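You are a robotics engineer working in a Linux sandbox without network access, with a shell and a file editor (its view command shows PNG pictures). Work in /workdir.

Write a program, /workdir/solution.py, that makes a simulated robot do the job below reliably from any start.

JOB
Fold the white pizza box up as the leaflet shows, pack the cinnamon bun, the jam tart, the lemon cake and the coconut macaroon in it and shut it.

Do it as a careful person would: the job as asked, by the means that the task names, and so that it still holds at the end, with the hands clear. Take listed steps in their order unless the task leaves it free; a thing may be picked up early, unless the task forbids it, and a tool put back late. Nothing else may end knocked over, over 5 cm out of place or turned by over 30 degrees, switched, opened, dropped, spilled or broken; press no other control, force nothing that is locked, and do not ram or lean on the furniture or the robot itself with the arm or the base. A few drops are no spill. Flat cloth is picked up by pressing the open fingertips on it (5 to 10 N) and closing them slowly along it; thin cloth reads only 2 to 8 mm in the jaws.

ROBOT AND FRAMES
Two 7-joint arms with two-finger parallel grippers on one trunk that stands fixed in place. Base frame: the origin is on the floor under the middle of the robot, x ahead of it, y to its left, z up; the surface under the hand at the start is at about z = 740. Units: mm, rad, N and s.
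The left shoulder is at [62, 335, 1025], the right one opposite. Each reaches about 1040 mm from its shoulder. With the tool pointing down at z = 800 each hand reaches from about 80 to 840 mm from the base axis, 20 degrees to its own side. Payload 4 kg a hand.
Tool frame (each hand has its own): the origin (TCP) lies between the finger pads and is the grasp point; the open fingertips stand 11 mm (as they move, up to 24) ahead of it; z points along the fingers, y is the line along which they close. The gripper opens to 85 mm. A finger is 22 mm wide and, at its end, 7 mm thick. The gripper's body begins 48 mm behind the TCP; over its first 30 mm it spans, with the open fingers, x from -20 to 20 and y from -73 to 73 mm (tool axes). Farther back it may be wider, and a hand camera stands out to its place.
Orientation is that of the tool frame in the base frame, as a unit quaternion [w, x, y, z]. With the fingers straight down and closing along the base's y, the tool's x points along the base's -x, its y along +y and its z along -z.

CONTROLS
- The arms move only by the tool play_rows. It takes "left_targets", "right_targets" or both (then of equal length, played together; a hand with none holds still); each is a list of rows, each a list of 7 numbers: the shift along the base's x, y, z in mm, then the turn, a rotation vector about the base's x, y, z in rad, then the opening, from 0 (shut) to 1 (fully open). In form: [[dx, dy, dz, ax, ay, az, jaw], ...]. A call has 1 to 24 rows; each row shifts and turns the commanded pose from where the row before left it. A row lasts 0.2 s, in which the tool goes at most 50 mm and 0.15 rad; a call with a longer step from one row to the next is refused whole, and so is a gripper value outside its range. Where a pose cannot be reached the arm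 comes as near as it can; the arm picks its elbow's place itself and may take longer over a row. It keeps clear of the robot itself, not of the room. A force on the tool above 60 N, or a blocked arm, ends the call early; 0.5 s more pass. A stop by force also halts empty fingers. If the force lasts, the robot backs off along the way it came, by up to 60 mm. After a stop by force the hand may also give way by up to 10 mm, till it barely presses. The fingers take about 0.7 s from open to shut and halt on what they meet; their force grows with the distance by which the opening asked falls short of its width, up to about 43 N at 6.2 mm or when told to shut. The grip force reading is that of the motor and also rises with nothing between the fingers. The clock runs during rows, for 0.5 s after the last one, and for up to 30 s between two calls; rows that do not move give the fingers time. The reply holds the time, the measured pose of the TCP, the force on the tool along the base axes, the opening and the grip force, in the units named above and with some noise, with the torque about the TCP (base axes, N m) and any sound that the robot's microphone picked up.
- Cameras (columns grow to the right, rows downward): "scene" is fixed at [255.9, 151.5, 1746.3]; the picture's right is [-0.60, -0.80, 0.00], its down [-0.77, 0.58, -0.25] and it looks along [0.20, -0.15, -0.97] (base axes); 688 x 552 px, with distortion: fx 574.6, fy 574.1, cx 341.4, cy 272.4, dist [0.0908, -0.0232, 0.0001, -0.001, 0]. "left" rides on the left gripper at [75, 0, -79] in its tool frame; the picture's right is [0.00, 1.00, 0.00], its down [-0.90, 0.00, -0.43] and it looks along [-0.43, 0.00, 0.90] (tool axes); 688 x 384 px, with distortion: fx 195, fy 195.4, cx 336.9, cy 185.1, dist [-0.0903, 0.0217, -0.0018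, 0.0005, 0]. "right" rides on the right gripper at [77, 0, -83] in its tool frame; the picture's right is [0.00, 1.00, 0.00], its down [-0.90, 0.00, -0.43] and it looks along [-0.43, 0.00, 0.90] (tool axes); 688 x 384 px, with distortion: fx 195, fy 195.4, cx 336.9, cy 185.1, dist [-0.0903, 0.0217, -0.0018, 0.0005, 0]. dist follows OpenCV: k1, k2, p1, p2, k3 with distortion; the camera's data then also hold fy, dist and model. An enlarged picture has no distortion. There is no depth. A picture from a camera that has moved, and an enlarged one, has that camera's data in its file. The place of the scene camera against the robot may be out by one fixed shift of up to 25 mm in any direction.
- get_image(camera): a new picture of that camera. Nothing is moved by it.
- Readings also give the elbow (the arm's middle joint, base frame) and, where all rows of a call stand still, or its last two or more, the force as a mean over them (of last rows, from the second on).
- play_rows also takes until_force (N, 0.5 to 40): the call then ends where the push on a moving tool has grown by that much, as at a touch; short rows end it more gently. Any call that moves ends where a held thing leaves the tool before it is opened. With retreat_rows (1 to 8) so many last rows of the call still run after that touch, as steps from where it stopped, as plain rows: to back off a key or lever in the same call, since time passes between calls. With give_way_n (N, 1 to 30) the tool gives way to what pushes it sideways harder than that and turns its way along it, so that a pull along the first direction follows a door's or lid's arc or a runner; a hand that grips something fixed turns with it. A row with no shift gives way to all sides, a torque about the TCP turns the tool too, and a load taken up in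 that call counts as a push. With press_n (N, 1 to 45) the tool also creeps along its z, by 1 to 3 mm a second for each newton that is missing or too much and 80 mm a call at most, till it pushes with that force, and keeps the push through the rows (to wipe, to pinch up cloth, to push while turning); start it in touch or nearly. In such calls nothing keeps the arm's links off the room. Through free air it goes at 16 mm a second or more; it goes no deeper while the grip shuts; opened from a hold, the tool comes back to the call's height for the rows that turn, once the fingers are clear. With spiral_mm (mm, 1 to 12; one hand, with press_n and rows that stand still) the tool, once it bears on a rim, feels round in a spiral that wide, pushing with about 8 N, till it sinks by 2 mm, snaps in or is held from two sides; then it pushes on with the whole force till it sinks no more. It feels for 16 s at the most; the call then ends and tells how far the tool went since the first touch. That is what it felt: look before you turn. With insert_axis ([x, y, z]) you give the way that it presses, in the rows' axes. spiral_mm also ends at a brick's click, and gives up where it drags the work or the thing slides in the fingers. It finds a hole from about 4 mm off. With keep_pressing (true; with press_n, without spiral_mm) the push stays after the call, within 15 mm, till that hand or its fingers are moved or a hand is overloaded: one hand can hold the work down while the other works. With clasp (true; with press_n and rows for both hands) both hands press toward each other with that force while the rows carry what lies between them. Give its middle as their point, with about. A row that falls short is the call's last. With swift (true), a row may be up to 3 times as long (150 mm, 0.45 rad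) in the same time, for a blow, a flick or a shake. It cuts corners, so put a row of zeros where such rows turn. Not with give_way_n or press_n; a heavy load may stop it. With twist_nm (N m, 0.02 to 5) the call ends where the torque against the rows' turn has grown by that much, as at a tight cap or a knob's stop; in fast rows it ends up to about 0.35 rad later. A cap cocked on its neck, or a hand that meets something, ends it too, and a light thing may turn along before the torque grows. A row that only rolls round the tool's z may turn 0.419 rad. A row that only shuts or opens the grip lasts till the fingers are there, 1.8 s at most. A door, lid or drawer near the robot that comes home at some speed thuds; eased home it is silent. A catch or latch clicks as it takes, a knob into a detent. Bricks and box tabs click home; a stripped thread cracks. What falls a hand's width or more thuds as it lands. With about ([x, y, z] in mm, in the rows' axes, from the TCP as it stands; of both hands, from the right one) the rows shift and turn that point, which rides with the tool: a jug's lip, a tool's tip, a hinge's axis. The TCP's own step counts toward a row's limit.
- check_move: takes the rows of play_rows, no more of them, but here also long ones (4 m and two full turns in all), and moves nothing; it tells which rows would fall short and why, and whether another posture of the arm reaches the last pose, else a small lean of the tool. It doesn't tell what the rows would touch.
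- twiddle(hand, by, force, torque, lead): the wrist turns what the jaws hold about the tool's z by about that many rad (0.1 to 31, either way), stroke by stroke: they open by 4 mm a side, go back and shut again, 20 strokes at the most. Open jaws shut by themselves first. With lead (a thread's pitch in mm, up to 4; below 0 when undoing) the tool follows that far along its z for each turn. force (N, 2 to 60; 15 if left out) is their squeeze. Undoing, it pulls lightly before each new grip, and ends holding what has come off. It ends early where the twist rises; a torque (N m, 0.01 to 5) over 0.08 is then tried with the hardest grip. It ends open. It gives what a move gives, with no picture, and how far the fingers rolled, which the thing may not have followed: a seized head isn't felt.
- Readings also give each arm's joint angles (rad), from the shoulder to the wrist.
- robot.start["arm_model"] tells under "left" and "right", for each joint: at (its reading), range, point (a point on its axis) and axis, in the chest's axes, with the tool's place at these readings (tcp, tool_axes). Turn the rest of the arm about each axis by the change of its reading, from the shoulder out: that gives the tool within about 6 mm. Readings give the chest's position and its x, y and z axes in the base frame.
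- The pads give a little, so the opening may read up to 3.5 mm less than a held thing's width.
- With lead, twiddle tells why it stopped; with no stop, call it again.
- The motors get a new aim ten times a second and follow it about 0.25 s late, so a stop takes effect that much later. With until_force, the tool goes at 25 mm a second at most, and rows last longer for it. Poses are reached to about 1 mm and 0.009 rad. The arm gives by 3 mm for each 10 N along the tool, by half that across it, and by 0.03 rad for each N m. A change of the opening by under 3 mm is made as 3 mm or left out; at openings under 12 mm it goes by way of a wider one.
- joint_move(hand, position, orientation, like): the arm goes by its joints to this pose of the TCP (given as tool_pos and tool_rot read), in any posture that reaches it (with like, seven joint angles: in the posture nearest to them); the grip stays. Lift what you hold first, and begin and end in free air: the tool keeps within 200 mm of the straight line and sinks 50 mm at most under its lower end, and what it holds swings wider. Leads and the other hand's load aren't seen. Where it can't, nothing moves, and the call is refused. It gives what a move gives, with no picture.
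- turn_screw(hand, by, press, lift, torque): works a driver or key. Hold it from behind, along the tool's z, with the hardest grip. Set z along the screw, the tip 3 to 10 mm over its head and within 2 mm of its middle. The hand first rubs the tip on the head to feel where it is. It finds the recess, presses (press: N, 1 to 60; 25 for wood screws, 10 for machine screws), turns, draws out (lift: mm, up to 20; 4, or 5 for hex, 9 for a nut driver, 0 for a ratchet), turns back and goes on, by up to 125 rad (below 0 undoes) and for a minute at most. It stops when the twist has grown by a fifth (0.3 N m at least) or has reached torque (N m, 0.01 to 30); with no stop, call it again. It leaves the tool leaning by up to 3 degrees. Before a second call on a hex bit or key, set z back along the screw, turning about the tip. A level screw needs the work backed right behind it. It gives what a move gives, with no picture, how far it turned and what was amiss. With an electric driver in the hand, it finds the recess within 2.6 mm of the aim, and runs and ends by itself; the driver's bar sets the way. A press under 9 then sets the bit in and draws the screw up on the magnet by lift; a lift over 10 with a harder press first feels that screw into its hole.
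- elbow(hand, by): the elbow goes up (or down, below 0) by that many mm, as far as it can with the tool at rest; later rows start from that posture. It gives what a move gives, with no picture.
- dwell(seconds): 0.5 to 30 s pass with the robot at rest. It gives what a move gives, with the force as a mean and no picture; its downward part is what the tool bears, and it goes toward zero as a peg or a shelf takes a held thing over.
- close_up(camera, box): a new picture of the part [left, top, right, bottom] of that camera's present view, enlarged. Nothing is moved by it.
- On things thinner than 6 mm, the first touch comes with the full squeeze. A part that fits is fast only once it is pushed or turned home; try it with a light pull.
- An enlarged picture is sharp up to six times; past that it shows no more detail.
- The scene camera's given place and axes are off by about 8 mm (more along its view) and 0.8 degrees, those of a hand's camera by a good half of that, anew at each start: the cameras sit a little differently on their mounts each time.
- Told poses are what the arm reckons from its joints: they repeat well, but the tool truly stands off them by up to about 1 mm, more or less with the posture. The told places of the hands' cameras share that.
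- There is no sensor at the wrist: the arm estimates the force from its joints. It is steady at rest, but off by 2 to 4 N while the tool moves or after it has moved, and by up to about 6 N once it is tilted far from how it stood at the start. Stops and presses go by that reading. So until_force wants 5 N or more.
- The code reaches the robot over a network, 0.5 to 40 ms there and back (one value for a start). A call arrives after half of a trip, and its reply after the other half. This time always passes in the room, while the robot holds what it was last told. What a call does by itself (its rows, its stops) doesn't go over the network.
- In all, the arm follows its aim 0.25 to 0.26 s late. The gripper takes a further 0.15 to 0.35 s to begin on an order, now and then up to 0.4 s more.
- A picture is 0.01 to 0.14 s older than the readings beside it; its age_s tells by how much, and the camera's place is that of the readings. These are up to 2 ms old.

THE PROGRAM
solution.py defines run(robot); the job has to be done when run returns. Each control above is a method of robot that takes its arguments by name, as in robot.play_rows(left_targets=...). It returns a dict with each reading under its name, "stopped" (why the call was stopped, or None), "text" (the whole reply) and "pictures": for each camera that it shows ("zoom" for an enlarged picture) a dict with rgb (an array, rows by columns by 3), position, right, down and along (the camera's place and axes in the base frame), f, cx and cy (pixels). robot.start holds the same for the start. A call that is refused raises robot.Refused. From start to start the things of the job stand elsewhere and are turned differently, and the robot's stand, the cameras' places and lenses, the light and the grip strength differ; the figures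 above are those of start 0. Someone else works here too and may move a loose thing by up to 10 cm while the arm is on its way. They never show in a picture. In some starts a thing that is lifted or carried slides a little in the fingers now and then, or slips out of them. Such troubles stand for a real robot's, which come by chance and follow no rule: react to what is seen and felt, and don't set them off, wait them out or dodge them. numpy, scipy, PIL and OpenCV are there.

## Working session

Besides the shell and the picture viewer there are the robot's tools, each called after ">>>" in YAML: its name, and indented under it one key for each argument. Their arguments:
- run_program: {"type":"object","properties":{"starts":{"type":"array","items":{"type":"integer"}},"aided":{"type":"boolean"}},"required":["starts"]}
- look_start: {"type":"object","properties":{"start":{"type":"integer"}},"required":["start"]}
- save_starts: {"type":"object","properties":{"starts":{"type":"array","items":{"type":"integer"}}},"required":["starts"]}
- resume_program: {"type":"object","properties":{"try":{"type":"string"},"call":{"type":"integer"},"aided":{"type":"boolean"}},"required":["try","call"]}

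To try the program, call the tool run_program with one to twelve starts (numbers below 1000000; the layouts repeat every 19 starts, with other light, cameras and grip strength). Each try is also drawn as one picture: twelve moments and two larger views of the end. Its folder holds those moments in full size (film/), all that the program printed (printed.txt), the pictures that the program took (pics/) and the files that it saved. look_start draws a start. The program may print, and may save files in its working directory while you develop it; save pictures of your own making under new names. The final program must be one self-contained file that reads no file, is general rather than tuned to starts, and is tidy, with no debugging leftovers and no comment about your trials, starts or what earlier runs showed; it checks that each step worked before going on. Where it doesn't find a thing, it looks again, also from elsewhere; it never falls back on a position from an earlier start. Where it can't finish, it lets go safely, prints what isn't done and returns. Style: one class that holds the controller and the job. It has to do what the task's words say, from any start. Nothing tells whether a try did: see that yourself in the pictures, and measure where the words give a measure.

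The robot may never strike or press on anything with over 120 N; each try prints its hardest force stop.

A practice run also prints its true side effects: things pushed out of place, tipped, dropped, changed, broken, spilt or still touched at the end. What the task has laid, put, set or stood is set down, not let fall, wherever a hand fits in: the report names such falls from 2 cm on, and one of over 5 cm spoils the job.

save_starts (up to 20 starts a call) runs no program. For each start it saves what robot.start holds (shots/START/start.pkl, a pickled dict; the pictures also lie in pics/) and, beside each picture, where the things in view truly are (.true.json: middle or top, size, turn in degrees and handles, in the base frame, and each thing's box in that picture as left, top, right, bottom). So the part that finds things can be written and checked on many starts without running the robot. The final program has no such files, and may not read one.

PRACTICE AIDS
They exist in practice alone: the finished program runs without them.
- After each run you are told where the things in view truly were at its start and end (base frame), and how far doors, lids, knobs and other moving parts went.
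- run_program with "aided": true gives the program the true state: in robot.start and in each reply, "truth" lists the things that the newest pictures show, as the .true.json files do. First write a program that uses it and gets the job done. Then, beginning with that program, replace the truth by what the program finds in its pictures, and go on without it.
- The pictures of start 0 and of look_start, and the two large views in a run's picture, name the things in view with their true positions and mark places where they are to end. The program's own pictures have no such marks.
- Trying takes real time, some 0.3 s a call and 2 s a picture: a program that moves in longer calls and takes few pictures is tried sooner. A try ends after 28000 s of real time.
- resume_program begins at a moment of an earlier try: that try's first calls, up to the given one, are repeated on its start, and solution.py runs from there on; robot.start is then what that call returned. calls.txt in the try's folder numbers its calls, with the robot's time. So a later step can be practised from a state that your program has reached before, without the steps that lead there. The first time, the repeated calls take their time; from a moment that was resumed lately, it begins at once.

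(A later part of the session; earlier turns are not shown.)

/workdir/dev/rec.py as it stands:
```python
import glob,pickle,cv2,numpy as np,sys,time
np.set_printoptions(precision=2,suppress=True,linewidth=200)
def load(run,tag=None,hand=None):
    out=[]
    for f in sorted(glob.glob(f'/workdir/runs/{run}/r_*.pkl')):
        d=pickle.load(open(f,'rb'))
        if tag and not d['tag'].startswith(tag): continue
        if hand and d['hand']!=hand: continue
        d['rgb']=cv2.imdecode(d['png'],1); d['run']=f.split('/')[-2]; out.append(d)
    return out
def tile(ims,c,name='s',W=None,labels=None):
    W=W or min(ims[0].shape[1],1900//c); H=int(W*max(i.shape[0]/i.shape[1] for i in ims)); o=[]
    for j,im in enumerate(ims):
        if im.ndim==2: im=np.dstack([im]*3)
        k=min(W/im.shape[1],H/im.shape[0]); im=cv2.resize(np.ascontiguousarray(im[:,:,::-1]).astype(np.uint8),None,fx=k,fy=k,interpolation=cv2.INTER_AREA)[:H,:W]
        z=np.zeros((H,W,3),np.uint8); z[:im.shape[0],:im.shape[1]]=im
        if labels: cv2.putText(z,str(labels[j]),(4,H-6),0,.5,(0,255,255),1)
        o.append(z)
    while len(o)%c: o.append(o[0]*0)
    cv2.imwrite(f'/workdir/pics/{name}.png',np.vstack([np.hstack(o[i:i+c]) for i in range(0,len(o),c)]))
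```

>>> run_program:
  starts: [4018,4019,4020,4021,4022,4023,4024,4025,4026,4027]

```text
start 4018: the program ran to its end; ended at 938 s after 516 calls; force stops 0; side effects: none; picture: runs/093_start4018/film.png
truly, at the start (base frame, mm): white pizza box middle [399.0, -257.0, 741.0], turned 161.0 degrees; cinnamon bun middle [447.0, 43.0, 759.0], turned 69.0 degrees; white pizza box inside top [399.0, -259.0, 743.0], turned 161.0 degrees; jam tart middle [477.0, 122.0, 759.0], turned 149.0 degrees; lemon cake middle [369.0, 73.0, 760.0], turned -131.0 degrees; coconut macaroon middle [399.0, 152.0, 761.0], turned -51.0 degrees; white pizza box left back ear middle [460.0, -390.0, 741.0], turned to 0.0 degrees (shut 90.0, open 0.0); white pizza box left side middle [495.0, -290.0, 741.0], turned to -0.0 degrees (shut 90.0, open 0.0); white pizza box back wall middle [364.0, -357.0, 741.0], turned to -0.0 degrees (shut 90.0, open 0.0); white pizza box left lid wing middle [416.0, -486.0, 741.0], turned to 0.0 degrees (shut 90.0, open 0.0); white pizza box left front ear middle [530.0, -189.0, 741.0], turned to -0.0 degrees (shut 90.0, open 0.0); small cake board middle [423.0, 98.0, 744.0], turned -111.0 degrees; white pizza box lid middle [331.0, -453.0, 741.0], turned to 0.0 degrees (shut 90.0, open 0.0); pizza box leaflet middle [739.0, -200.0, 873.0], turned -97.0 degrees; white pizza box front wall middle [434.0, -157.0, 741.0], turned to -0.0 degrees (shut 90.0, open 0.0); white pizza box right back ear middle [269.0, -324.0, 741.0], turned to 0.0 degrees (shut 90.0, open 0.0)
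truly, at the end (base frame, mm): white pizza box middle [462.0, -217.0, 741.0], turned -179.0 degrees; cinnamon bun middle [489.0, -248.0, 753.0], turned 68.0 degrees; white pizza box inside top [462.0, -218.0, 743.0], turned -179.0 degrees; jam tart middle [435.0, -193.0, 753.0], turned 150.0 degrees; lemon cake middle [434.0, -247.0, 754.0], turned -131.0 degrees; coconut macaroon middle [490.0, -189.0, 755.0], turned -53.0 degrees; white pizza box right back ear middle [414.0, -293.0, 766.0], turned to 94.4 degrees (shut 90.0, open 0.0); white pizza box back wall middle [463.0, -299.0, 766.0], turned to 87.9 degrees (shut 90.0, open 0.0); white pizza box left back ear middle [512.0, -292.0, 766.0], turned to 94.8 degrees (shut 90.0, open 0.0); white pizza box lid middle [463.0, -223.0, 792.0], turned to 91.1 degrees (shut 90.0, open 0.0); white pizza box right lid wing middle [393.0, -221.0, 773.0], turned to 96.2 degrees (shut 90.0, open 0.0); white pizza box right side middle [386.0, -218.0, 766.0], turned to 89.7 degrees (shut 90.0, open 0.0); white pizza box left lid wing middle [532.0, -219.0, 773.0], turned to 96.7 degrees (shut 90.0, open 0.0); white pizza box left side middle [539.0, -216.0, 766.0], turned to 90.1 degrees (shut 90.0, open 0.0); white pizza box wall top middle [461.0, -138.0, 791.0], turned to 87.7 degrees (shut 90.0, open 0.0); white pizza box lid flap middle [462.0, -146.0, 773.0], turned to 88.5 degrees (shut 90.0, open 0.0)
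truly, parts that move: white pizza box left back ear turns from 90 (shut) to 0 (open) degrees: 0 at the start, -74 to 168.5 on the way, 94.8 at the end; white pizza box left side turns from 90 (shut) to 0 (open) degrees: -0 at the start, -0 to 159.5 on the way, 90.1 at the end; white pizza box back wall turns from 90 (shut) to 0 (open) degrees: -0 at the start, -0.4 to 90.8 on the way, 87.9 at the end; white pizza box left lid wing turns from 90 (shut) to 0 (open) degrees: 0 at the start, 0 to 165.1 on the way, 96.7 at the end; white pizza box left front ear turns from 90 (shut) to 0 (open) degrees: -0 at the start, -74 to 151.4 on the way, 89.6 at the end; white pizza box lid turns from 90 (shut) to 0 (open) degrees: 0 at the start, -1.4 to 91.1 on the way, 91.1 at the end; white pizza box front wall turns from 90 (shut) to 0 (open) degrees: -0 at the start, -0 to 91.6 on the way, 89.4 at the end; white pizza box right back ear turns from 90 (shut) to 0 (open) degrees: 0 at the start, -59.1 to 163.4 on the way, 94.4 at the end
The box is folded, packed and shut.

start 4019: the program ran to its end; ended at 922 s after 511 calls; force stops 0; side effects: none; picture: runs/093_start4019/film.png
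truly, at the start (base frame, mm): white pizza box middle [452.0, -223.0, 741.0], turned -167.0 degrees; cinnamon bun middle [360.0, 138.0, 759.0], turned -54.0 degrees; white pizza box inside top [452.0, -224.0, 743.0], turned -167.0 degrees; jam tart middle [410.0, 70.0, 759.0], turned 26.0 degrees; lemon cake middle [428.0, 187.0, 760.0], turned 106.0 degrees; coconut macaroon middle [477.0, 120.0, 761.0], turned -174.0 degrees; white pizza box front wall middle [428.0, -119.0, 741.0], turned to -0.0 degrees (shut 90.0, open 0.0); white pizza box wall top middle [422.0, -92.0, 741.0], turned to -0.0 degrees (shut 90.0, open 0.0); small cake board middle [419.0, 129.0, 744.0], turned 126.0 degrees; white pizza box right front ear middle [330.0, -140.0, 741.0], turned to -0.0 degrees (shut 90.0, open 0.0); white pizza box inner wall middle [416.0, -65.0, 741.0], turned to 0.0 degrees (shut 90.0, open 0.0); white pizza box right side middle [353.0, -245.0, 741.0], turned to -0.0 degrees (shut 90.0, open 0.0); white pizza box left front ear middle [526.0, -95.0, 741.0], turned to -0.0 degrees (shut 90.0, open 0.0); white pizza box left side middle [551.0, -200.0, 741.0], turned to -0.0 degrees (shut 90.0, open 0.0); white pizza box back wall middle [476.0, -326.0, 741.0], turned to -0.0 degrees (shut 90.0, open 0.0); white pizza box right back ear middle [377.0, -348.0, 741.0], turned to 0.0 degrees (shut 90.0, open 0.0)
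truly, at the end (base frame, mm): white pizza box middle [483.0, -100.0, 741.0], turned -180.0 degrees; cinnamon bun middle [511.0, -129.0, 753.0], turned -54.0 degrees; white pizza box inside top [483.0, -102.0, 743.0], turned -180.0 degrees; jam tart middle [455.0, -74.0, 753.0], turned 27.0 degrees; lemon cake middle [455.0, -129.0, 754.0], turned 106.0 degrees; coconut macaroon middle [511.0, -74.0, 755.0], turned -174.0 degrees; white pizza box right back ear middle [434.0, -177.0, 766.0], turned to 93.6 degrees (shut 90.0, open 0.0); white pizza box back wall middle [483.0, -183.0, 766.0], turned to 87.8 degrees (shut 90.0, open 0.0); white pizza box left back ear middle [532.0, -177.0, 766.0], turned to 93.7 degrees (shut 90.0, open 0.0)
truly, parts that move: white pizza box front wall turns from 90 (shut) to 0 (open) degrees: -0 at the start, -0 to 90.8 on the way, 89.4 at the end; white pizza box wall top turns from 90 (shut) to 0 (open) degrees: -0 at the start, -1.6 to 98.3 on the way, 91.9 at the end; white pizza box right front ear turns from 90 (shut) to 0 (open) degrees: -0 at the start, -76.1 to 146 on the way, 89.6 at the end; white pizza box inner wall turns from 90 (shut) to 0 (open) degrees: 0 at the start, 0 to 109.4 on the way, 87.3 at the end; white pizza box right side turns from 90 (shut) to 0 (open) degrees: -0 at the start, -0 to 160.1 on the way, 90 at the end; white pizza box left front ear turns from 90 (shut) to 0 (open) degrees: -0 at the start, -74 to 150.6 on the way, 89.6 at the end; white pizza box left side turns from 90 (shut) to 0 (open) degrees: -0 at the start, -0 to 159.5 on the way, 90.1 at the end; white pizza box back wall turns from 90 (shut) to 0 (open) degrees: -0 at the start, -0.3 to 90.8 on the way, 87.8 at the end
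The box is folded, packed and shut.

start 4020: the program ran to its end; ended at 975 s after 536 calls; force stops 0; side effects: none; picture: runs/093_start4020/film.png
truly, at the start (base frame, mm): white pizza box middle [561.0, -197.0, 741.0], turned -146.0 degrees; cinnamon bun middle [639.0, 41.0, 759.0], turned -1.0 degrees; white pizza box inside top [562.0, -199.0, 743.0], turned -146.0 degrees; jam tart middle [723.0, 39.0, 759.0], turned 79.0 degrees; lemon cake middle [641.0, 125.0, 760.0], turned 159.0 degrees; coconut macaroon middle [725.0, 123.0, 761.0], turned -121.0 degrees; white pizza box right side middle [477.0, -254.0, 741.0], turned to -0.0 degrees (shut 90.0, open 0.0); white pizza box front wall middle [502.0, -109.0, 741.0], turned to -0.0 degrees (shut 90.0, open 0.0); white pizza box right front ear middle [417.0, -165.0, 741.0], turned to -0.0 degrees (shut 90.0, open 0.0); white pizza box wall top middle [486.0, -86.0, 741.0], turned to -0.0 degrees (shut 90.0, open 0.0); white pizza box inner wall middle [471.0, -63.0, 741.0], turned to 0.0 degrees (shut 90.0, open 0.0); white pizza box back wall middle [621.0, -285.0, 741.0], turned to -0.0 degrees (shut 90.0, open 0.0); white pizza box left side middle [645.0, -141.0, 741.0], turned to -0.0 degrees (shut 90.0, open 0.0); white pizza box right back ear middle [537.0, -341.0, 741.0], turned to 0.0 degrees (shut 90.0, open 0.0); white pizza box left front ear middle [585.0, -52.0, 741.0], turned to -0.0 degrees (shut 90.0, open 0.0); white pizza box left back ear middle [704.0, -228.0, 741.0], turned to 0.0 degrees (shut 90.0, open 0.0)
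truly, at the end (base frame, mm): white pizza box middle [515.0, -119.0, 741.0], turned -173.0 degrees; cinnamon bun middle [546.0, -145.0, 753.0], turned -1.0 degrees; white pizza box inside top [515.0, -121.0, 743.0], turned -173.0 degrees; jam tart middle [485.0, -99.0, 753.0], turned 77.0 degrees; lemon cake middle [491.0, -153.0, 754.0], turned 157.0 degrees; coconut macaroon middle [539.0, -89.0, 755.0], turned -122.0 degrees; white pizza box right back ear middle [476.0, -200.0, 766.0], turned to 95.6 degrees (shut 90.0, open 0.0); white pizza box back wall middle [525.0, -201.0, 766.0], turned to 88.0 degrees (shut 90.0, open 0.0); white pizza box left back ear middle [573.0, -188.0, 766.0], turned to 95.6 degrees (shut 90.0, open 0.0); white pizza box right lid wing middle [445.0, -131.0, 774.0], turned to 94.4 degrees (shut 90.0, open 0.0); white pizza box right side middle [439.0, -129.0, 766.0], turned to 90.2 degrees (shut 90.0, open 0.0); white pizza box lid middle [516.0, -126.0, 793.0], turned to 90.4 degrees (shut 90.0, open 0.0)
truly, parts that move: white pizza box right side turns from 90 (shut) to 0 (open) degrees: -0 at the start, -0 to 160.2 on the way, 90.2 at the end; white pizza box front wall turns from 90 (shut) to 0 (open) degrees: -0 at the start, -0 to 91 on the way, 89.4 at the end; white pizza box right front ear turns from 90 (shut) to 0 (open) degrees: -0 at the start, -76.5 to 146.3 on the way, 89.6 at the end; white pizza box wall top turns from 90 (shut) to 0 (open) degrees: -0 at the start, -1 to 98.4 on the way, 86.6 at the end; white pizza box inner wall turns from 90 (shut) to 0 (open) degrees: 0 at the start, -2.2 to 107.9 on the way, 92.5 at the end; white pizza box back wall turns from 90 (shut) to 0 (open) degrees: -0 at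 the start, -0.4 to 90.8 on the way, 88 at the end; white pizza box left side turns from 90 (shut) to 0 (open) degrees: -0 at the start, -0 to 159.9 on the way, 90.2 at the end; white pizza box right back ear turns from 90 (shut) to 0 (open) degrees: 0 at the start, -76.4 to 171.2 on the way, 95.6 at the end
The box is folded, packed and shut.

start 4021: the program ran to its end; ended at 926 s after 507 calls; force stops 0; side effects: none; picture: runs/093_start4021/film.png
truly, at the start (base frame, mm): white pizza box middle [518.0, -2.0, 741.0], turned -166.0 degrees; cinnamon bun middle [597.0, 335.0, 759.0], turned -111.0 degrees; white pizza box inside top [518.0, -4.0, 743.0], turned -166.0 degrees; jam tart middle [567.0, 257.0, 759.0], turned -31.0 degrees; lemon cake middle [675.0, 305.0, 760.0], turned 49.0 degrees; coconut macaroon middle [645.0, 227.0, 761.0], turned 129.0 degrees; white pizza box back wall middle [544.0, -105.0, 741.0], turned to -0.0 degrees (shut 90.0, open 0.0); white pizza box right back ear middle [446.0, -130.0, 741.0], turned to 0.0 degrees (shut 90.0, open 0.0); white pizza box left back ear middle [642.0, -80.0, 741.0], turned to 0.0 degrees (shut 90.0, open 0.0); white pizza box lid middle [569.0, -203.0, 741.0], turned to 0.0 degrees (shut 90.0, open 0.0); white pizza box right side middle [420.0, -28.0, 741.0], turned to -0.0 degrees (shut 90.0, open 0.0); white pizza box left side middle [616.0, 23.0, 741.0], turned to -0.0 degrees (shut 90.0, open 0.0); white pizza box right lid wing middle [482.0, -229.0, 741.0], turned to 0.0 degrees (shut 90.0, open 0.0); white pizza box left lid wing middle [658.0, -184.0, 741.0], turned to 0.0 degrees (shut 90.0, open 0.0); white pizza box front wall middle [491.0, 100.0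, 741.0], turned to -0.0 degrees (shut 90.0, open 0.0); white pizza box right front ear middle [393.0, 77.0, 741.0], turned to -0.0 degrees (shut 90.0, open 0.0)
truly, at the end (base frame, mm): white pizza box middle [514.0, -43.0, 741.0], turned -179.0 degrees; cinnamon bun middle [542.0, -73.0, 753.0], turned -111.0 degrees; white pizza box inside top [514.0, -45.0, 743.0], turned -179.0 degrees; jam tart middle [486.0, -18.0, 753.0], turned -30.0 degrees; lemon cake middle [489.0, -74.0, 754.0], turned 50.0 degrees; coconut macaroon middle [542.0, -17.0, 755.0], turned 128.0 degrees; small cake board middle [621.0, 281.0, 744.0], turned 69.0 degrees; white pizza box right back ear middle [466.0, -120.0, 765.0], turned to 92.6 degrees (shut 90.0, open 0.0)
truly, parts that move: white pizza box back wall turns from 90 (shut) to 0 (open) degrees: -0 at the start, -0 to 90.7 on the way, 87.9 at the end; white pizza box right back ear turns from 90 (shut) to 0 (open) degrees: 0 at the start, -77.1 to 163.3 on the way, 92.6 at the end; white pizza box left back ear turns from 90 (shut) to 0 (open) degrees: 0 at the start, -74.5 to 162.8 on the way, 94.1 at the end; white pizza box lid turns from 90 (shut) to 0 (open) degrees: 0 at the start, -1.5 to 92.8 on the way, 92.8 at the end; white pizza box right side turns from 90 (shut) to 0 (open) degrees: -0 at the start, -0 to 160.4 on the way, 91.2 at the end; white pizza box left side turns from 90 (shut) to 0 (open) degrees: -0 at the start, -0 to 159.6 on the way, 90.6 at the end; white pizza box right lid wing turns from 90 (shut) to 0 (open) degrees: 0 at the start, 0 to 162.3 on the way, 94.8 at the end; white pizza box left lid wing turns from 90 (shut) to 0 (open) degrees: 0 at the start, 0 to 163.2 on the way, 95.3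 at the end
The box is folded, packed and shut.

start 4022: the program ran to its end; ended at 1080 s after 612 calls; force stops 1, the hardest at 60 N; side effects: none; picture: runs/093_start4022/film.png
truly, at the start (base frame, mm): white pizza box middle [550.0, -164.0, 741.0], turned -172.0 degrees; cinnamon bun middle [370.0, 208.0, 759.0], turned -26.0 degrees; white pizza box inside top [551.0, -165.0, 743.0], turned -172.0 degrees; jam tart middle [445.0, 171.0, 759.0], turned 54.0 degrees; lemon cake middle [407.0, 283.0, 760.0], turned 134.0 degrees; coconut macaroon middle [483.0, 246.0, 761.0], turned -146.0 degrees; small cake board middle [426.0, 227.0, 744.0], turned 154.0 degrees; white pizza box right side middle [450.0, -178.0, 741.0], turned to -0.0 degrees (shut 90.0, open 0.0); white pizza box front wall middle [535.0, -59.0, 741.0], turned to -0.0 degrees (shut 90.0, open 0.0); white pizza box wall top middle [531.0, -31.0, 741.0], turned to -0.0 degrees (shut 90.0, open 0.0); white pizza box right front ear middle [435.0, -72.0, 741.0], turned to -0.0 degrees (shut 90.0, open 0.0); white pizza box left side middle [650.0, -149.0, 741.0], turned to -0.0 degrees (shut 90.0, open 0.0); white pizza box back wall middle [565.0, -269.0, 741.0], turned to -0.0 degrees (shut 90.0, open 0.0); white pizza box inner wall middle [527.0, -4.0, 741.0], turned to 0.0 degrees (shut 90.0, open 0.0); white pizza box right back ear middle [465.0, -283.0, 741.0], turned to 0.0 degrees (shut 90.0, open 0.0); white pizza box left front ear middle [635.0, -43.0, 741.0], turned to -0.0 degrees (shut 90.0, open 0.0)
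truly, at the end (base frame, mm): white pizza box middle [492.0, -14.0, 741.0], turned 178.0 degrees; cinnamon bun middle [519.0, -46.0, 753.0], turned -26.0 degrees; white pizza box inside top [492.0, -16.0, 743.0], turned 178.0 degrees; jam tart middle [465.0, 13.0, 753.0], turned 57.0 degrees; lemon cake middle [464.0, -42.0, 754.0], turned 135.0 degrees; coconut macaroon middle [520.0, 12.0, 755.0], turned -146.0 degrees; small cake board middle [425.0, 231.0, 744.0], turned 155.0 degrees
truly, parts that move: white pizza box right side turns from 90 (shut) to 0 (open) degrees: -0 at the start, -0 to 160.4 on the way, 90.1 at the end; white pizza box front wall turns from 90 (shut) to 0 (open) degrees: -0 at the start, -0 to 90.8 on the way, 89.4 at the end; white pizza box wall top turns from 90 (shut) to 0 (open) degrees: -0 at the start, -1.4 to 98.1 on the way, 83.6 at the end; white pizza box right front ear turns from 90 (shut) to 0 (open) degrees: -0 at the start, -77.1 to 147.8 on the way, 89.6 at the end; white pizza box left side turns from 90 (shut) to 0 (open) degrees: -0 at the start, -0 to 160 on the way, 90.2 at the end; white pizza box back wall turns from 90 (shut) to 0 (open) degrees: -0 at the start, -3.4 to 90.7 on the way, 88.2 at the end; white pizza box inner wall turns from 90 (shut) to 0 (open) degrees: 0 at the start, -0.6 to 109 on the way, 95.5 at the end; white pizza box right back ear turns from 90 (shut) to 0 (open) degrees: 0 at the start, -77 to 172 on the way, 95.3 at the end
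The box is folded, packed and shut.

start 4023: the program ran to its end; ended at 1088 s after 580 calls; force stops 0; side effects: none; picture: runs/093_start4023/film.png
truly, at the start (base frame, mm): white pizza box middle [611.0, -271.0, 741.0], turned -155.0 degrees; cinnamon bun middle [538.0, 165.0, 759.0], turned -165.0 degrees; white pizza box inside top [612.0, -272.0, 743.0], turned -155.0 degrees; jam tart middle [457.0, 144.0, 759.0], turned -85.0 degrees; lemon cake middle [560.0, 83.0, 760.0], turned -5.0 degrees; coconut macaroon middle [478.0, 62.0, 761.0], turned 75.0 degrees; small cake board middle [508.0, 114.0, 744.0], turned 15.0 degrees; white pizza box right front ear middle [474.0, -217.0, 742.0], turned to 0.0 degrees (shut 90.0, open 0.0); white pizza box right side middle [520.0, -314.0, 741.0], turned to 0.0 degrees (shut 90.0, open 0.0); white pizza box front wall middle [566.0, -175.0, 742.0], turned to 0.0 degrees (shut 90.0, open 0.0); white pizza box wall top middle [554.0, -150.0, 742.0], turned to 0.0 degrees (shut 90.0, open 0.0); white pizza box inner wall middle [542.0, -125.0, 742.0], turned to 0.0 degrees (shut 90.0, open 0.0); white pizza box right back ear middle [566.0, -410.0, 741.0], turned to 0.0 degrees (shut 90.0, open 0.0); white pizza box back wall middle [657.0, -367.0, 742.0], turned to 0.1 degrees (shut 90.0, open 0.0); white pizza box left front ear middle [656.0, -130.0, 741.0], turned to -0.0 degrees (shut 90.0, open 0.0); white pizza box left side middle [703.0, -227.0, 741.0], turned to 0.0 degrees (shut 90.0, open 0.0)
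truly, at the end (base frame, mm): white pizza box middle [541.0, -105.0, 741.0], turned -179.0 degrees; cinnamon bun middle [569.0, -136.0, 753.0], turned -166.0 degrees; white pizza box inside top [541.0, -107.0, 743.0], turned -179.0 degrees; jam tart middle [513.0, -80.0, 753.0], turned -86.0 degrees; lemon cake middle [515.0, -136.0, 754.0], turned -5.0 degrees; coconut macaroon middle [569.0, -77.0, 755.0], turned 74.0 degrees; white pizza box right back ear middle [493.0, -182.0, 766.0], turned to 95.0 degrees (shut 90.0, open 0.0); white pizza box back wall middle [542.0, -187.0, 766.0], turned to 87.9 degrees (shut 90.0, open 0.0); white pizza box left back ear middle [591.0, -180.0, 766.0], turned to 95.1 degrees (shut 90.0, open 0.0)
truly, parts that move: white pizza box right front ear turns from 90 (shut) to 0 (open) degrees: 0 at the start, -77.1 to 148.9 on the way, 89.6 at the end; white pizza box right side turns from 90 (shut) to 0 (open) degrees: 0 at the start, 0 to 160.4 on the way, 90 at the end; white pizza box front wall turns from 90 (shut) to 0 (open) degrees: 0 at the start, 0 to 91.1 on the way, 89.5 at the end; white pizza box wall top turns from 90 (shut) to 0 (open) degrees: 0 at the start, -3.3 to 98 on the way, 81.6 at the end; white pizza box inner wall turns from 90 (shut) to 0 (open) degrees: 0 at the start, 0 to 108.9 on the way, 97.5 at the end; white pizza box right back ear turns from 90 (shut) to 0 (open) degrees: 0 at the start, -77.1 to 170.4 on the way, 95 at the end; white pizza box back wall turns from 90 (shut) to 0 (open) degrees: 0.1 at the start, -1.3 to 90.8 on the way, 87.9 at the end; white pizza box left front ear turns from 90 (shut) to 0 (open) degrees: -0 at the start, -73.8 to 144 on the way, 89.6 at the end
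The box is folded, packed and shut.

start 4024: the program ran to its end; ended at 1014 s after 558 calls; force stops 0; side effects: none; picture: runs/093_start4024/film.png
truly, at the start (base frame, mm): white pizza box middle [619.0, -294.0, 742.0], turned -160.0 degrees; cinnamon bun middle [533.0, -10.0, 759.0], turned 90.0 degrees; white pizza box inside top [619.0, -295.0, 743.0], turned -160.0 degrees; jam tart middle [533.0, 74.0, 759.0], turned 170.0 degrees; lemon cake middle [449.0, -11.0, 760.0], turned -110.0 degrees; coconut macaroon middle [449.0, 73.0, 761.0], turned -30.0 degrees; white pizza box right front ear middle [487.0, -227.0, 742.0], turned to -0.0 degrees (shut 90.0, open 0.0); white pizza box right side middle [524.0, -328.0, 742.0], turned to 0.0 degrees (shut 90.0, open 0.0); small cake board middle [491.0, 31.0, 744.0], turned -90.0 degrees; white pizza box front wall middle [583.0, -194.0, 742.0], turned to -0.0 degrees (shut 90.0, open 0.0); white pizza box wall top middle [573.0, -167.0, 742.0], turned to 0.0 degrees (shut 90.0, open 0.0); white pizza box right back ear middle [560.0, -427.0, 742.0], turned to 0.0 degrees (shut 90.0, open 0.0); white pizza box inner wall middle [564.0, -141.0, 742.0], turned to 0.0 degrees (shut 90.0, open 0.0); white pizza box back wall middle [655.0, -393.0, 742.0], turned to 0.2 degrees (shut 90.0, open 0.0); white pizza box left front ear middle [677.0, -158.0, 742.0], turned to -0.0 degrees (shut 90.0, open 0.0); white pizza box left side middle [714.0, -259.0, 742.0], turned to 0.0 degrees (shut 90.0, open 0.0)
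truly, at the end (base frame, mm): white pizza box middle [479.0, -205.0, 741.0], turned -174.0 degrees; cinnamon bun middle [508.0, -233.0, 753.0], turned 93.0 degrees; white pizza box inside top [479.0, -207.0, 743.0], turned -174.0 degrees; jam tart middle [448.0, -183.0, 753.0], turned 170.0 degrees; lemon cake middle [454.0, -238.0, 754.0], turned -111.0 degrees; coconut macaroon middle [502.0, -176.0, 755.0], turned -29.0 degrees; white pizza box right back ear middle [438.0, -287.0, 766.0], turned to 92.5 degrees (shut 90.0, open 0.0); white pizza box back wall middle [487.0, -287.0, 766.0], turned to 87.6 degrees (shut 90.0, open 0.0); white pizza box left back ear middle [535.0, -277.0, 766.0], turned to 92.5 degrees (shut 90.0, open 0.0); white pizza box lid middle [479.0, -212.0, 793.0], turned to 90.7 degrees (shut 90.0, open 0.0); white pizza box right lid wing middle [410.0, -215.0, 774.0], turned to 98.0 degrees (shut 90.0, open 0.0); white pizza box right side middle [403.0, -213.0, 766.0], turned to 90.0 degrees (shut 90.0, open 0.0); white pizza box left lid wing middle [548.0, -201.0, 774.0], turned to 99.1 degrees (shut 90.0, open 0.0); white pizza box left side middle [555.0, -197.0, 766.0], turned to 90.0 degrees (shut 90.0, open 0.0); white pizza box wall top middle [471.0, -127.0, 791.0], turned to 83.9 degrees (shut 90.0, open 0.0); white pizza box lid flap middle [472.0, -135.0, 775.0], turned to 88.7 degrees (shut 90.0, open 0.0)
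truly, parts that move: white pizza box right front ear turns from 90 (shut) to 0 (open) degrees: -0 at the start, -76.8 to 147.1 on the way, 89.6 at the end; white pizza box right side turns from 90 (shut) to 0 (open) degrees: 0 at the start, 0 to 160.3 on the way, 90 at the end; white pizza box front wall turns from 90 (shut) to 0 (open) degrees: -0 at the start, -0 to 90.9 on the way, 89.4 at the end; white pizza box wall top turns from 90 (shut) to 0 (open) degrees: 0 at the start, 0 to 97.9 on the way, 83.9 at the end; white pizza box right back ear turns from 90 (shut) to 0 (open) degrees: 0 at the start, -76.8 to 163.8 on the way, 92.5 at the end; white pizza box inner wall turns from 90 (shut) to 0 (open) degrees: 0 at the start, -0.6 to 108.8 on the way, 95.2 at the end; white pizza box back wall turns from 90 (shut) to 0 (open) degrees: 0.2 at the start, -1.2 to 90.7 on the way, 87.6 at the end; white pizza box left front ear turns from 90 (shut) to 0 (open) degrees: -0 at the start, -75.5 to 146.6 on the way, 89.6 at the end
The box is folded, packed and shut.

start 4025: the program ran to its end; ended at 927 s after 512 calls; force stops 0; side effects: none; picture: runs/093_start4025/film.png
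truly, at the start (base frame, mm): white pizza box middle [328.0, -187.0, 741.0], turned -154.0 degrees; cinnamon bun middle [423.0, 121.0, 759.0], turned 115.0 degrees; white pizza box inside top [328.0, -188.0, 743.0], turned -154.0 degrees; jam tart middle [387.0, 197.0, 759.0], turned -165.0 degrees; lemon cake middle [347.0, 85.0, 760.0], turned -85.0 degrees; coconut macaroon middle [311.0, 161.0, 761.0], turned -5.0 degrees; white pizza box left lid wing middle [501.0, -337.0, 741.0], turned to 0.0 degrees (shut 90.0, open 0.0); white pizza box lid middle [418.0, -373.0, 741.0], turned to 0.0 degrees (shut 90.0, open 0.0); white pizza box left back ear middle [465.0, -238.0, 741.0], turned to 0.0 degrees (shut 90.0, open 0.0); white pizza box lid flap middle [460.0, -460.0, 741.0], turned to 0.0 degrees (shut 90.0, open 0.0); white pizza box back wall middle [374.0, -282.0, 741.0], turned to -0.0 degrees (shut 90.0, open 0.0); white pizza box right lid wing middle [337.0, -416.0, 741.0], turned to 0.0 degrees (shut 90.0, open 0.0); white pizza box left side middle [419.0, -143.0, 741.0], turned to -0.0 degrees (shut 90.0, open 0.0); white pizza box right back ear middle [283.0, -326.0, 741.0], turned to 0.0 degrees (shut 90.0, open 0.0); small cake board middle [367.0, 141.0, 744.0], turned -65.0 degrees; small red t-shirt middle [673.0, -551.0, 772.0], its own corners (two of the hem, then the upper outer ends) [[594.0, -555.0, 741.0], [666.0, -547.0, 741.0], [722.0, -649.0, 741.0], [618.0, -474.0, 741.0]], the middle of its top edge [757.0, -573.0, 745.0], 20% lying open
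truly, at the end (base frame, mm): white pizza box middle [408.0, -219.0, 741.0], turned -166.0 degrees; cinnamon bun middle [442.0, -242.0, 753.0], turned 102.0 degrees; white pizza box inside top [408.0, -221.0, 743.0], turned -166.0 degrees; jam tart middle [375.0, -202.0, 753.0], turned -165.0 degrees; lemon cake middle [389.0, -255.0, 754.0], turned -85.0 degrees; coconut macaroon middle [428.0, -188.0, 755.0], turned -5.0 degrees; white pizza box right back ear middle [379.0, -306.0, 766.0], turned to 91.8 degrees (shut 90.0, open 0.0); white pizza box back wall middle [428.0, -299.0, 766.0], turned to 87.8 degrees (shut 90.0, open 0.0); white pizza box left back ear middle [474.0, -282.0, 766.0], turned to 91.8 degrees (shut 90.0, open 0.0); white pizza box lid middle [410.0, -226.0, 787.0], turned to 94.7 degrees (shut 90.0, open 0.0); white pizza box right lid wing middle [341.0, -241.0, 768.0], turned to 97.0 degrees (shut 90.0, open 0.0); white pizza box right side middle [334.0, -238.0, 766.0], turned to 90.2 degrees (shut 90.0, open 0.0); small red t-shirt middle [673.0, -551.0, 772.0], its own corners (two of the hem, then the upper outer ends) [[594.0, -555.0, 741.0], [666.0, -547.0, 741.0], [722.0, -649.0, 741.0], [618.0, -474.0, 741.0]], the middle of its top edge [757.0, -573.0, 745.0], 20% lying open; white pizza box left lid wing middle [476.0, -207.0, 768.0], turned to 99.2 degrees (shut 90.0, open 0.0); white pizza box left side middle [482.0, -200.0, 766.0], turned to 90.0 degrees (shut 90.0, open 0.0); white pizza box wall top middle [389.0, -143.0, 791.0], turned to 86.7 degrees (shut 90.0, open 0.0)
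truly, parts that move: white pizza box left lid wing turns from 90 (shut) to 0 (open) degrees: 0 at the start, 0 to 169.7 on the way, 99.2 at the end; white pizza box lid turns from 90 (shut) to 0 (open) degrees: 0 at the start, -1.6 to 94.7 on the way, 94.7 at the end; white pizza box left back ear turns from 90 (shut) to 0 (open) degrees: 0 at the start, -75.6 to 164 on the way, 91.8 at the end; white pizza box lid flap turns from 90 (shut) to 0 (open) degrees: 0 at the start, -1 to 109.3 on the way, 85.1 at the end; white pizza box back wall turns from 90 (shut) to 0 (open) degrees: -0 at the start, -0.4 to 90.7 on the way, 87.8 at the end; white pizza box right lid wing turns from 90 (shut) to 0 (open) degrees: 0 at the start, 0 to 165.6 on the way, 97 at the end; white pizza box left side turns from 90 (shut) to 0 (open) degrees: -0 at the start, -0 to 160 on the way, 90 at the end; white pizza box right back ear turns from 90 (shut) to 0 (open) degrees: 0 at the start, -77.6 to 163.5 on the way, 91.8 at the end
The box is folded, packed and shut.

start 4026: the program ran to its end; ended at 934 s after 516 calls; force stops 0; side effects: none; picture: runs/093_start4026/film.png
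truly, at the start (base frame, mm): white pizza box middle [426.0, -72.0, 741.0], turned 155.0 degrees; cinnamon bun middle [354.0, 302.0, 759.0], turned -57.0 degrees; white pizza box inside top [425.0, -73.0, 743.0], turned 155.0 degrees; jam tart middle [399.0, 231.0, 759.0], turned 23.0 degrees; lemon cake middle [424.0, 347.0, 760.0], turned 103.0 degrees; coconut macaroon middle [470.0, 276.0, 761.0], turned -177.0 degrees; small cake board middle [412.0, 289.0, 744.0], turned 123.0 degrees; white pizza box right side middle [334.0, -30.0, 741.0], turned to -0.0 degrees (shut 90.0, open 0.0); white pizza box right front ear middle [379.0, 68.0, 741.0], turned to -0.0 degrees (shut 90.0, open 0.0); white pizza box front wall middle [471.0, 25.0, 741.0], turned to -0.0 degrees (shut 90.0, open 0.0); white pizza box wall top middle [482.0, 50.0, 741.0], turned to -0.0 degrees (shut 90.0, open 0.0); white pizza box inner wall middle [494.0, 75.0, 741.0], turned to 0.0 degrees (shut 90.0, open 0.0); white pizza box right back ear middle [290.0, -126.0, 741.0], turned to 0.0 degrees (shut 90.0, open 0.0); white pizza box back wall middle [382.0, -168.0, 741.0], turned to -0.0 degrees (shut 90.0, open 0.0); white pizza box left side middle [518.0, -114.0, 741.0], turned to -0.0 degrees (shut 90.0, open 0.0); white pizza box left front ear middle [563.0, -16.0, 741.0], turned to -0.0 degrees (shut 90.0, open 0.0)
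truly, at the end (base frame, mm): white pizza box middle [492.0, -45.0, 741.0], turned -179.0 degrees; cinnamon bun middle [519.0, -75.0, 753.0], turned -59.0 degrees; white pizza box inside top [492.0, -46.0, 743.0], turned -179.0 degrees; jam tart middle [464.0, -19.0, 753.0], turned 28.0 degrees; lemon cake middle [465.0, -74.0, 754.0], turned 102.0 degrees; coconut macaroon middle [520.0, -18.0, 755.0], turned -179.0 degrees; small cake board middle [412.0, 289.0, 744.0], turned 123.0 degrees; small red t-shirt middle [723.0, -500.0, 772.0], its own corners (two of the hem, then the upper outer ends) [[644.0, -505.0, 741.0], [716.0, -497.0, 741.0], [772.0, -599.0, 741.0], [668.0, -424.0, 741.0]], the middle of its top edge [807.0, -523.0, 745.0], 20% lying open; white pizza box right back ear middle [444.0, -121.0, 766.0], turned to 95.4 degrees (shut 90.0, open 0.0); white pizza box back wall middle [493.0, -127.0, 766.0], turned to 88.2 degrees (shut 90.0, open 0.0)
truly, parts that move: white pizza box right side turns from 90 (shut) to 0 (open) degrees: -0 at the start, -0 to 160.3 on the way, 90.6 at the end; white pizza box right front ear turns from 90 (shut) to 0 (open) degrees: -0 at the start, -76.7 to 148.3 on the way, 89.6 at the end; white pizza box front wall turns from 90 (shut) to 0 (open) degrees: -0 at the start, -0 to 91.1 on the way, 89.4 at the end; white pizza box wall top turns from 90 (shut) to 0 (open) degrees: -0 at the start, -0 to 98.6 on the way, 93.3 at the end; white pizza box inner wall turns from 90 (shut) to 0 (open) degrees: 0 at the start, -5.4 to 109.2 on the way, 85.9 at the end; white pizza box right back ear turns from 90 (shut) to 0 (open) degrees: 0 at the start, -76.6 to 168.4 on the way, 95.4 at the end; white pizza box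 back wall turns from 90 (shut) to 0 (open) degrees: -0 at the start, -0.2 to 90.7 on the way, 88.2 at the end; white pizza box left side turns from 90 (shut) to 0 (open) degrees: -0 at the start, -0 to 159.3 on the way, 90.6 at the end
The box is folded, packed and shut.

start 4027: the program ran to its end; ended at 966 s after 515 calls; force stops 0; side effects: none; picture: runs/093_start4027/film.png
truly, at the start (base frame, mm): white pizza box middle [382.0, -202.0, 741.0], turned 11.0 degrees; cinnamon bun middle [509.0, 250.0, 759.0], turned 133.0 degrees; white pizza box inside top [382.0, -201.0, 743.0], turned 11.0 degrees; jam tart middle [452.0, 312.0, 759.0], turned -147.0 degrees; lemon cake middle [448.0, 193.0, 760.0], turned -67.0 degrees; coconut macaroon middle [390.0, 254.0, 761.0], turned 13.0 degrees; white pizza box right back ear middle [461.0, -79.0, 741.0], turned to 0.0 degrees (shut 90.0, open 0.0); white pizza box back wall middle [362.0, -98.0, 741.0], turned to -0.0 degrees (shut 90.0, open 0.0); white pizza box right side middle [481.0, -183.0, 741.0], turned to -0.0 degrees (shut 90.0, open 0.0); white pizza box right lid wing middle [431.0, 22.0, 741.0], turned to 0.0 degrees (shut 90.0, open 0.0); white pizza box lid middle [342.0, 1.0, 741.0], turned to 0.0 degrees (shut 90.0, open 0.0); white pizza box left back ear middle [263.0, -118.0, 741.0], turned to 0.0 degrees (shut 90.0, open 0.0); white pizza box right front ear middle [502.0, -288.0, 741.0], turned to -0.0 degrees (shut 90.0, open 0.0); white pizza box left side middle [283.0, -222.0, 741.0], turned to -0.0 degrees (shut 90.0, open 0.0); small cake board middle [450.0, 252.0, 744.0], turned -47.0 degrees; white pizza box front wall middle [403.0, -307.0,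 741.0], turned to -0.0 degrees (shut 90.0, open 0.0)
truly, at the end (base frame, mm): white pizza box middle [424.0, -214.0, 741.0], turned -2.0 degrees; cinnamon bun middle [453.0, -186.0, 753.0], turned 134.0 degrees; white pizza box inside top [424.0, -212.0, 743.0], turned -2.0 degrees; jam tart middle [398.0, -239.0, 753.0], turned -147.0 degrees; lemon cake middle [396.0, -182.0, 754.0], turned -65.0 degrees; coconut macaroon middle [452.0, -242.0, 755.0], turned 14.0 degrees; white pizza box wall top middle [420.0, -292.0, 791.0], turned to 90.4 degrees (shut 90.0, open 0.0); white pizza box lid flap middle [421.0, -284.0, 776.0], turned to 89.1 degrees (shut 90.0, open 0.0); white pizza box front wall middle [420.0, -295.0, 766.0], turned to 89.4 degrees (shut 90.0, open 0.0); white pizza box inner wall middle [421.0, -288.0, 766.0], turned to 88.8 degrees (shut 90.0, open 0.0); white pizza box lid middle [424.0, -207.0, 793.0], turned to 90.3 degrees (shut 90.0, open 0.0); white pizza box left lid wing middle [353.0, -208.0, 775.0], turned to 95.3 degrees (shut 90.0, open 0.0); white pizza box right lid wing middle [494.0, -213.0, 775.0], turned to 94.9 degrees (shut 90.0, open 0.0); white pizza box left side middle [348.0, -211.0, 766.0], turned to 91.1 degrees (shut 90.0, open 0.0); small cake board middle [449.0, 227.0, 744.0], turned -47.0 degrees; white pizza box right side middle [500.0, -217.0, 766.0], turned to 90.7 degrees (shut 90.0, open 0.0)
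truly, parts that move: white pizza box right back ear turns from 90 (shut) to 0 (open) degrees: 0 at the start, -71.9 to 162.8 on the way, 94.5 at the end; white pizza box back wall turns from 90 (shut) to 0 (open) degrees: -0 at the start, -0.3 to 90.7 on the way, 87.8 at the end; white pizza box right side turns from 90 (shut) to 0 (open) degrees: -0 at the start, -0 to 158.9 on the way, 90.7 at the end; white pizza box right lid wing turns from 90 (shut) to 0 (open) degrees: 0 at the start, 0 to 162.7 on the way, 94.9 at the end; white pizza box lid turns from 90 (shut) to 0 (open) degrees: 0 at the start, -1.6 to 90.3 on the way, 90.3 at the end; white pizza box left back ear turns from 90 (shut) to 0 (open) degrees: 0 at the start, -75.9 to 168.4 on the way, 94.9 at the end; white pizza box right front ear turns from 90 (shut) to 0 (open) degrees: -0 at the start, -72 to 152.6 on the way, 89.6 at the end; white pizza box left side turns from 90 (shut) to 0 (open) degrees: -0 at the start, -0 to 160.1 on the way, 91.1 at the end
The box is folded, packed and shut.
```

```bash
cd /workdir && cat dev/ends.py && python3 dev/ends.py 092 && cp pics/ends.png pics/ends092.png
```

```text
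import sys,glob,cv2
sys.path.insert(0,'/workdir/dev')
from rec import tile
ims=[];lb=[]
for d in sorted(glob.glob(f'/workdir/runs/{sys.argv[1]}_*')):
    f=sorted(glob.glob(d+'/pics/*.png'))
    im=cv2.imread(f[-1])[20:280,90:600] if f else cv2.imread(d+'/film.png')[600:,640:]
    ims.append(im[:,:,::-1]); lb.append(d[-4:])
tile(ims,4,'ends',W=400,labels=lb)
```

```bash
cd /workdir && cmp solution.py dev/final_092.py && echo same && python3 dev/ends.py 093 && cp pics/ends.png pics/ends093.png && ls pics/ends09*.png && for d in runs/09[23]_*; do echo $d $(cat $d/printed.txt); done; grep -n -i "stop\|force" runs/093_start4022/calls.txt | head -30; head -5 runs/093_start4022/calls.txt
```

```text
same
pics/ends092.png
pics/ends093.png
runs/092_start4009 The box is folded, packed and shut.
runs/092_start4010 The box is folded, packed and shut.
runs/092_start4011 The box is folded, packed and shut.
runs/092_start4012 The box is folded, packed and shut.
runs/092_start4013 The box is folded, packed and shut.
runs/092_start4014 The box is folded, packed and shut.
runs/092_start4015 The box is folded, packed and shut.
runs/092_start4016 The box is folded, packed and shut.
runs/092_start4017 The box is folded, packed and shut.
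runs/093_start4018 The box is folded, packed and shut.
runs/093_start4019 The box is folded, packed and shut.
runs/093_start4020 The box is folded, packed and shut.
runs/093_start4021 The box is folded, packed and shut.
runs/093_start4022 The box is folded, packed and shut.
runs/093_start4023 The box is folded, packed and shut.
runs/093_start4024 The box is folded, packed and shut.
runs/093_start4025 The box is folded, packed and shut.
runs/093_start4026 The box is folded, packed and shut.
runs/093_start4027 The box is folded, packed and shut.
1 8.6 s joint_move
2 17.9 s joint_move
3 20.0 s play_rows
4 20.3 s get_image
5 20.6 s get_image
```

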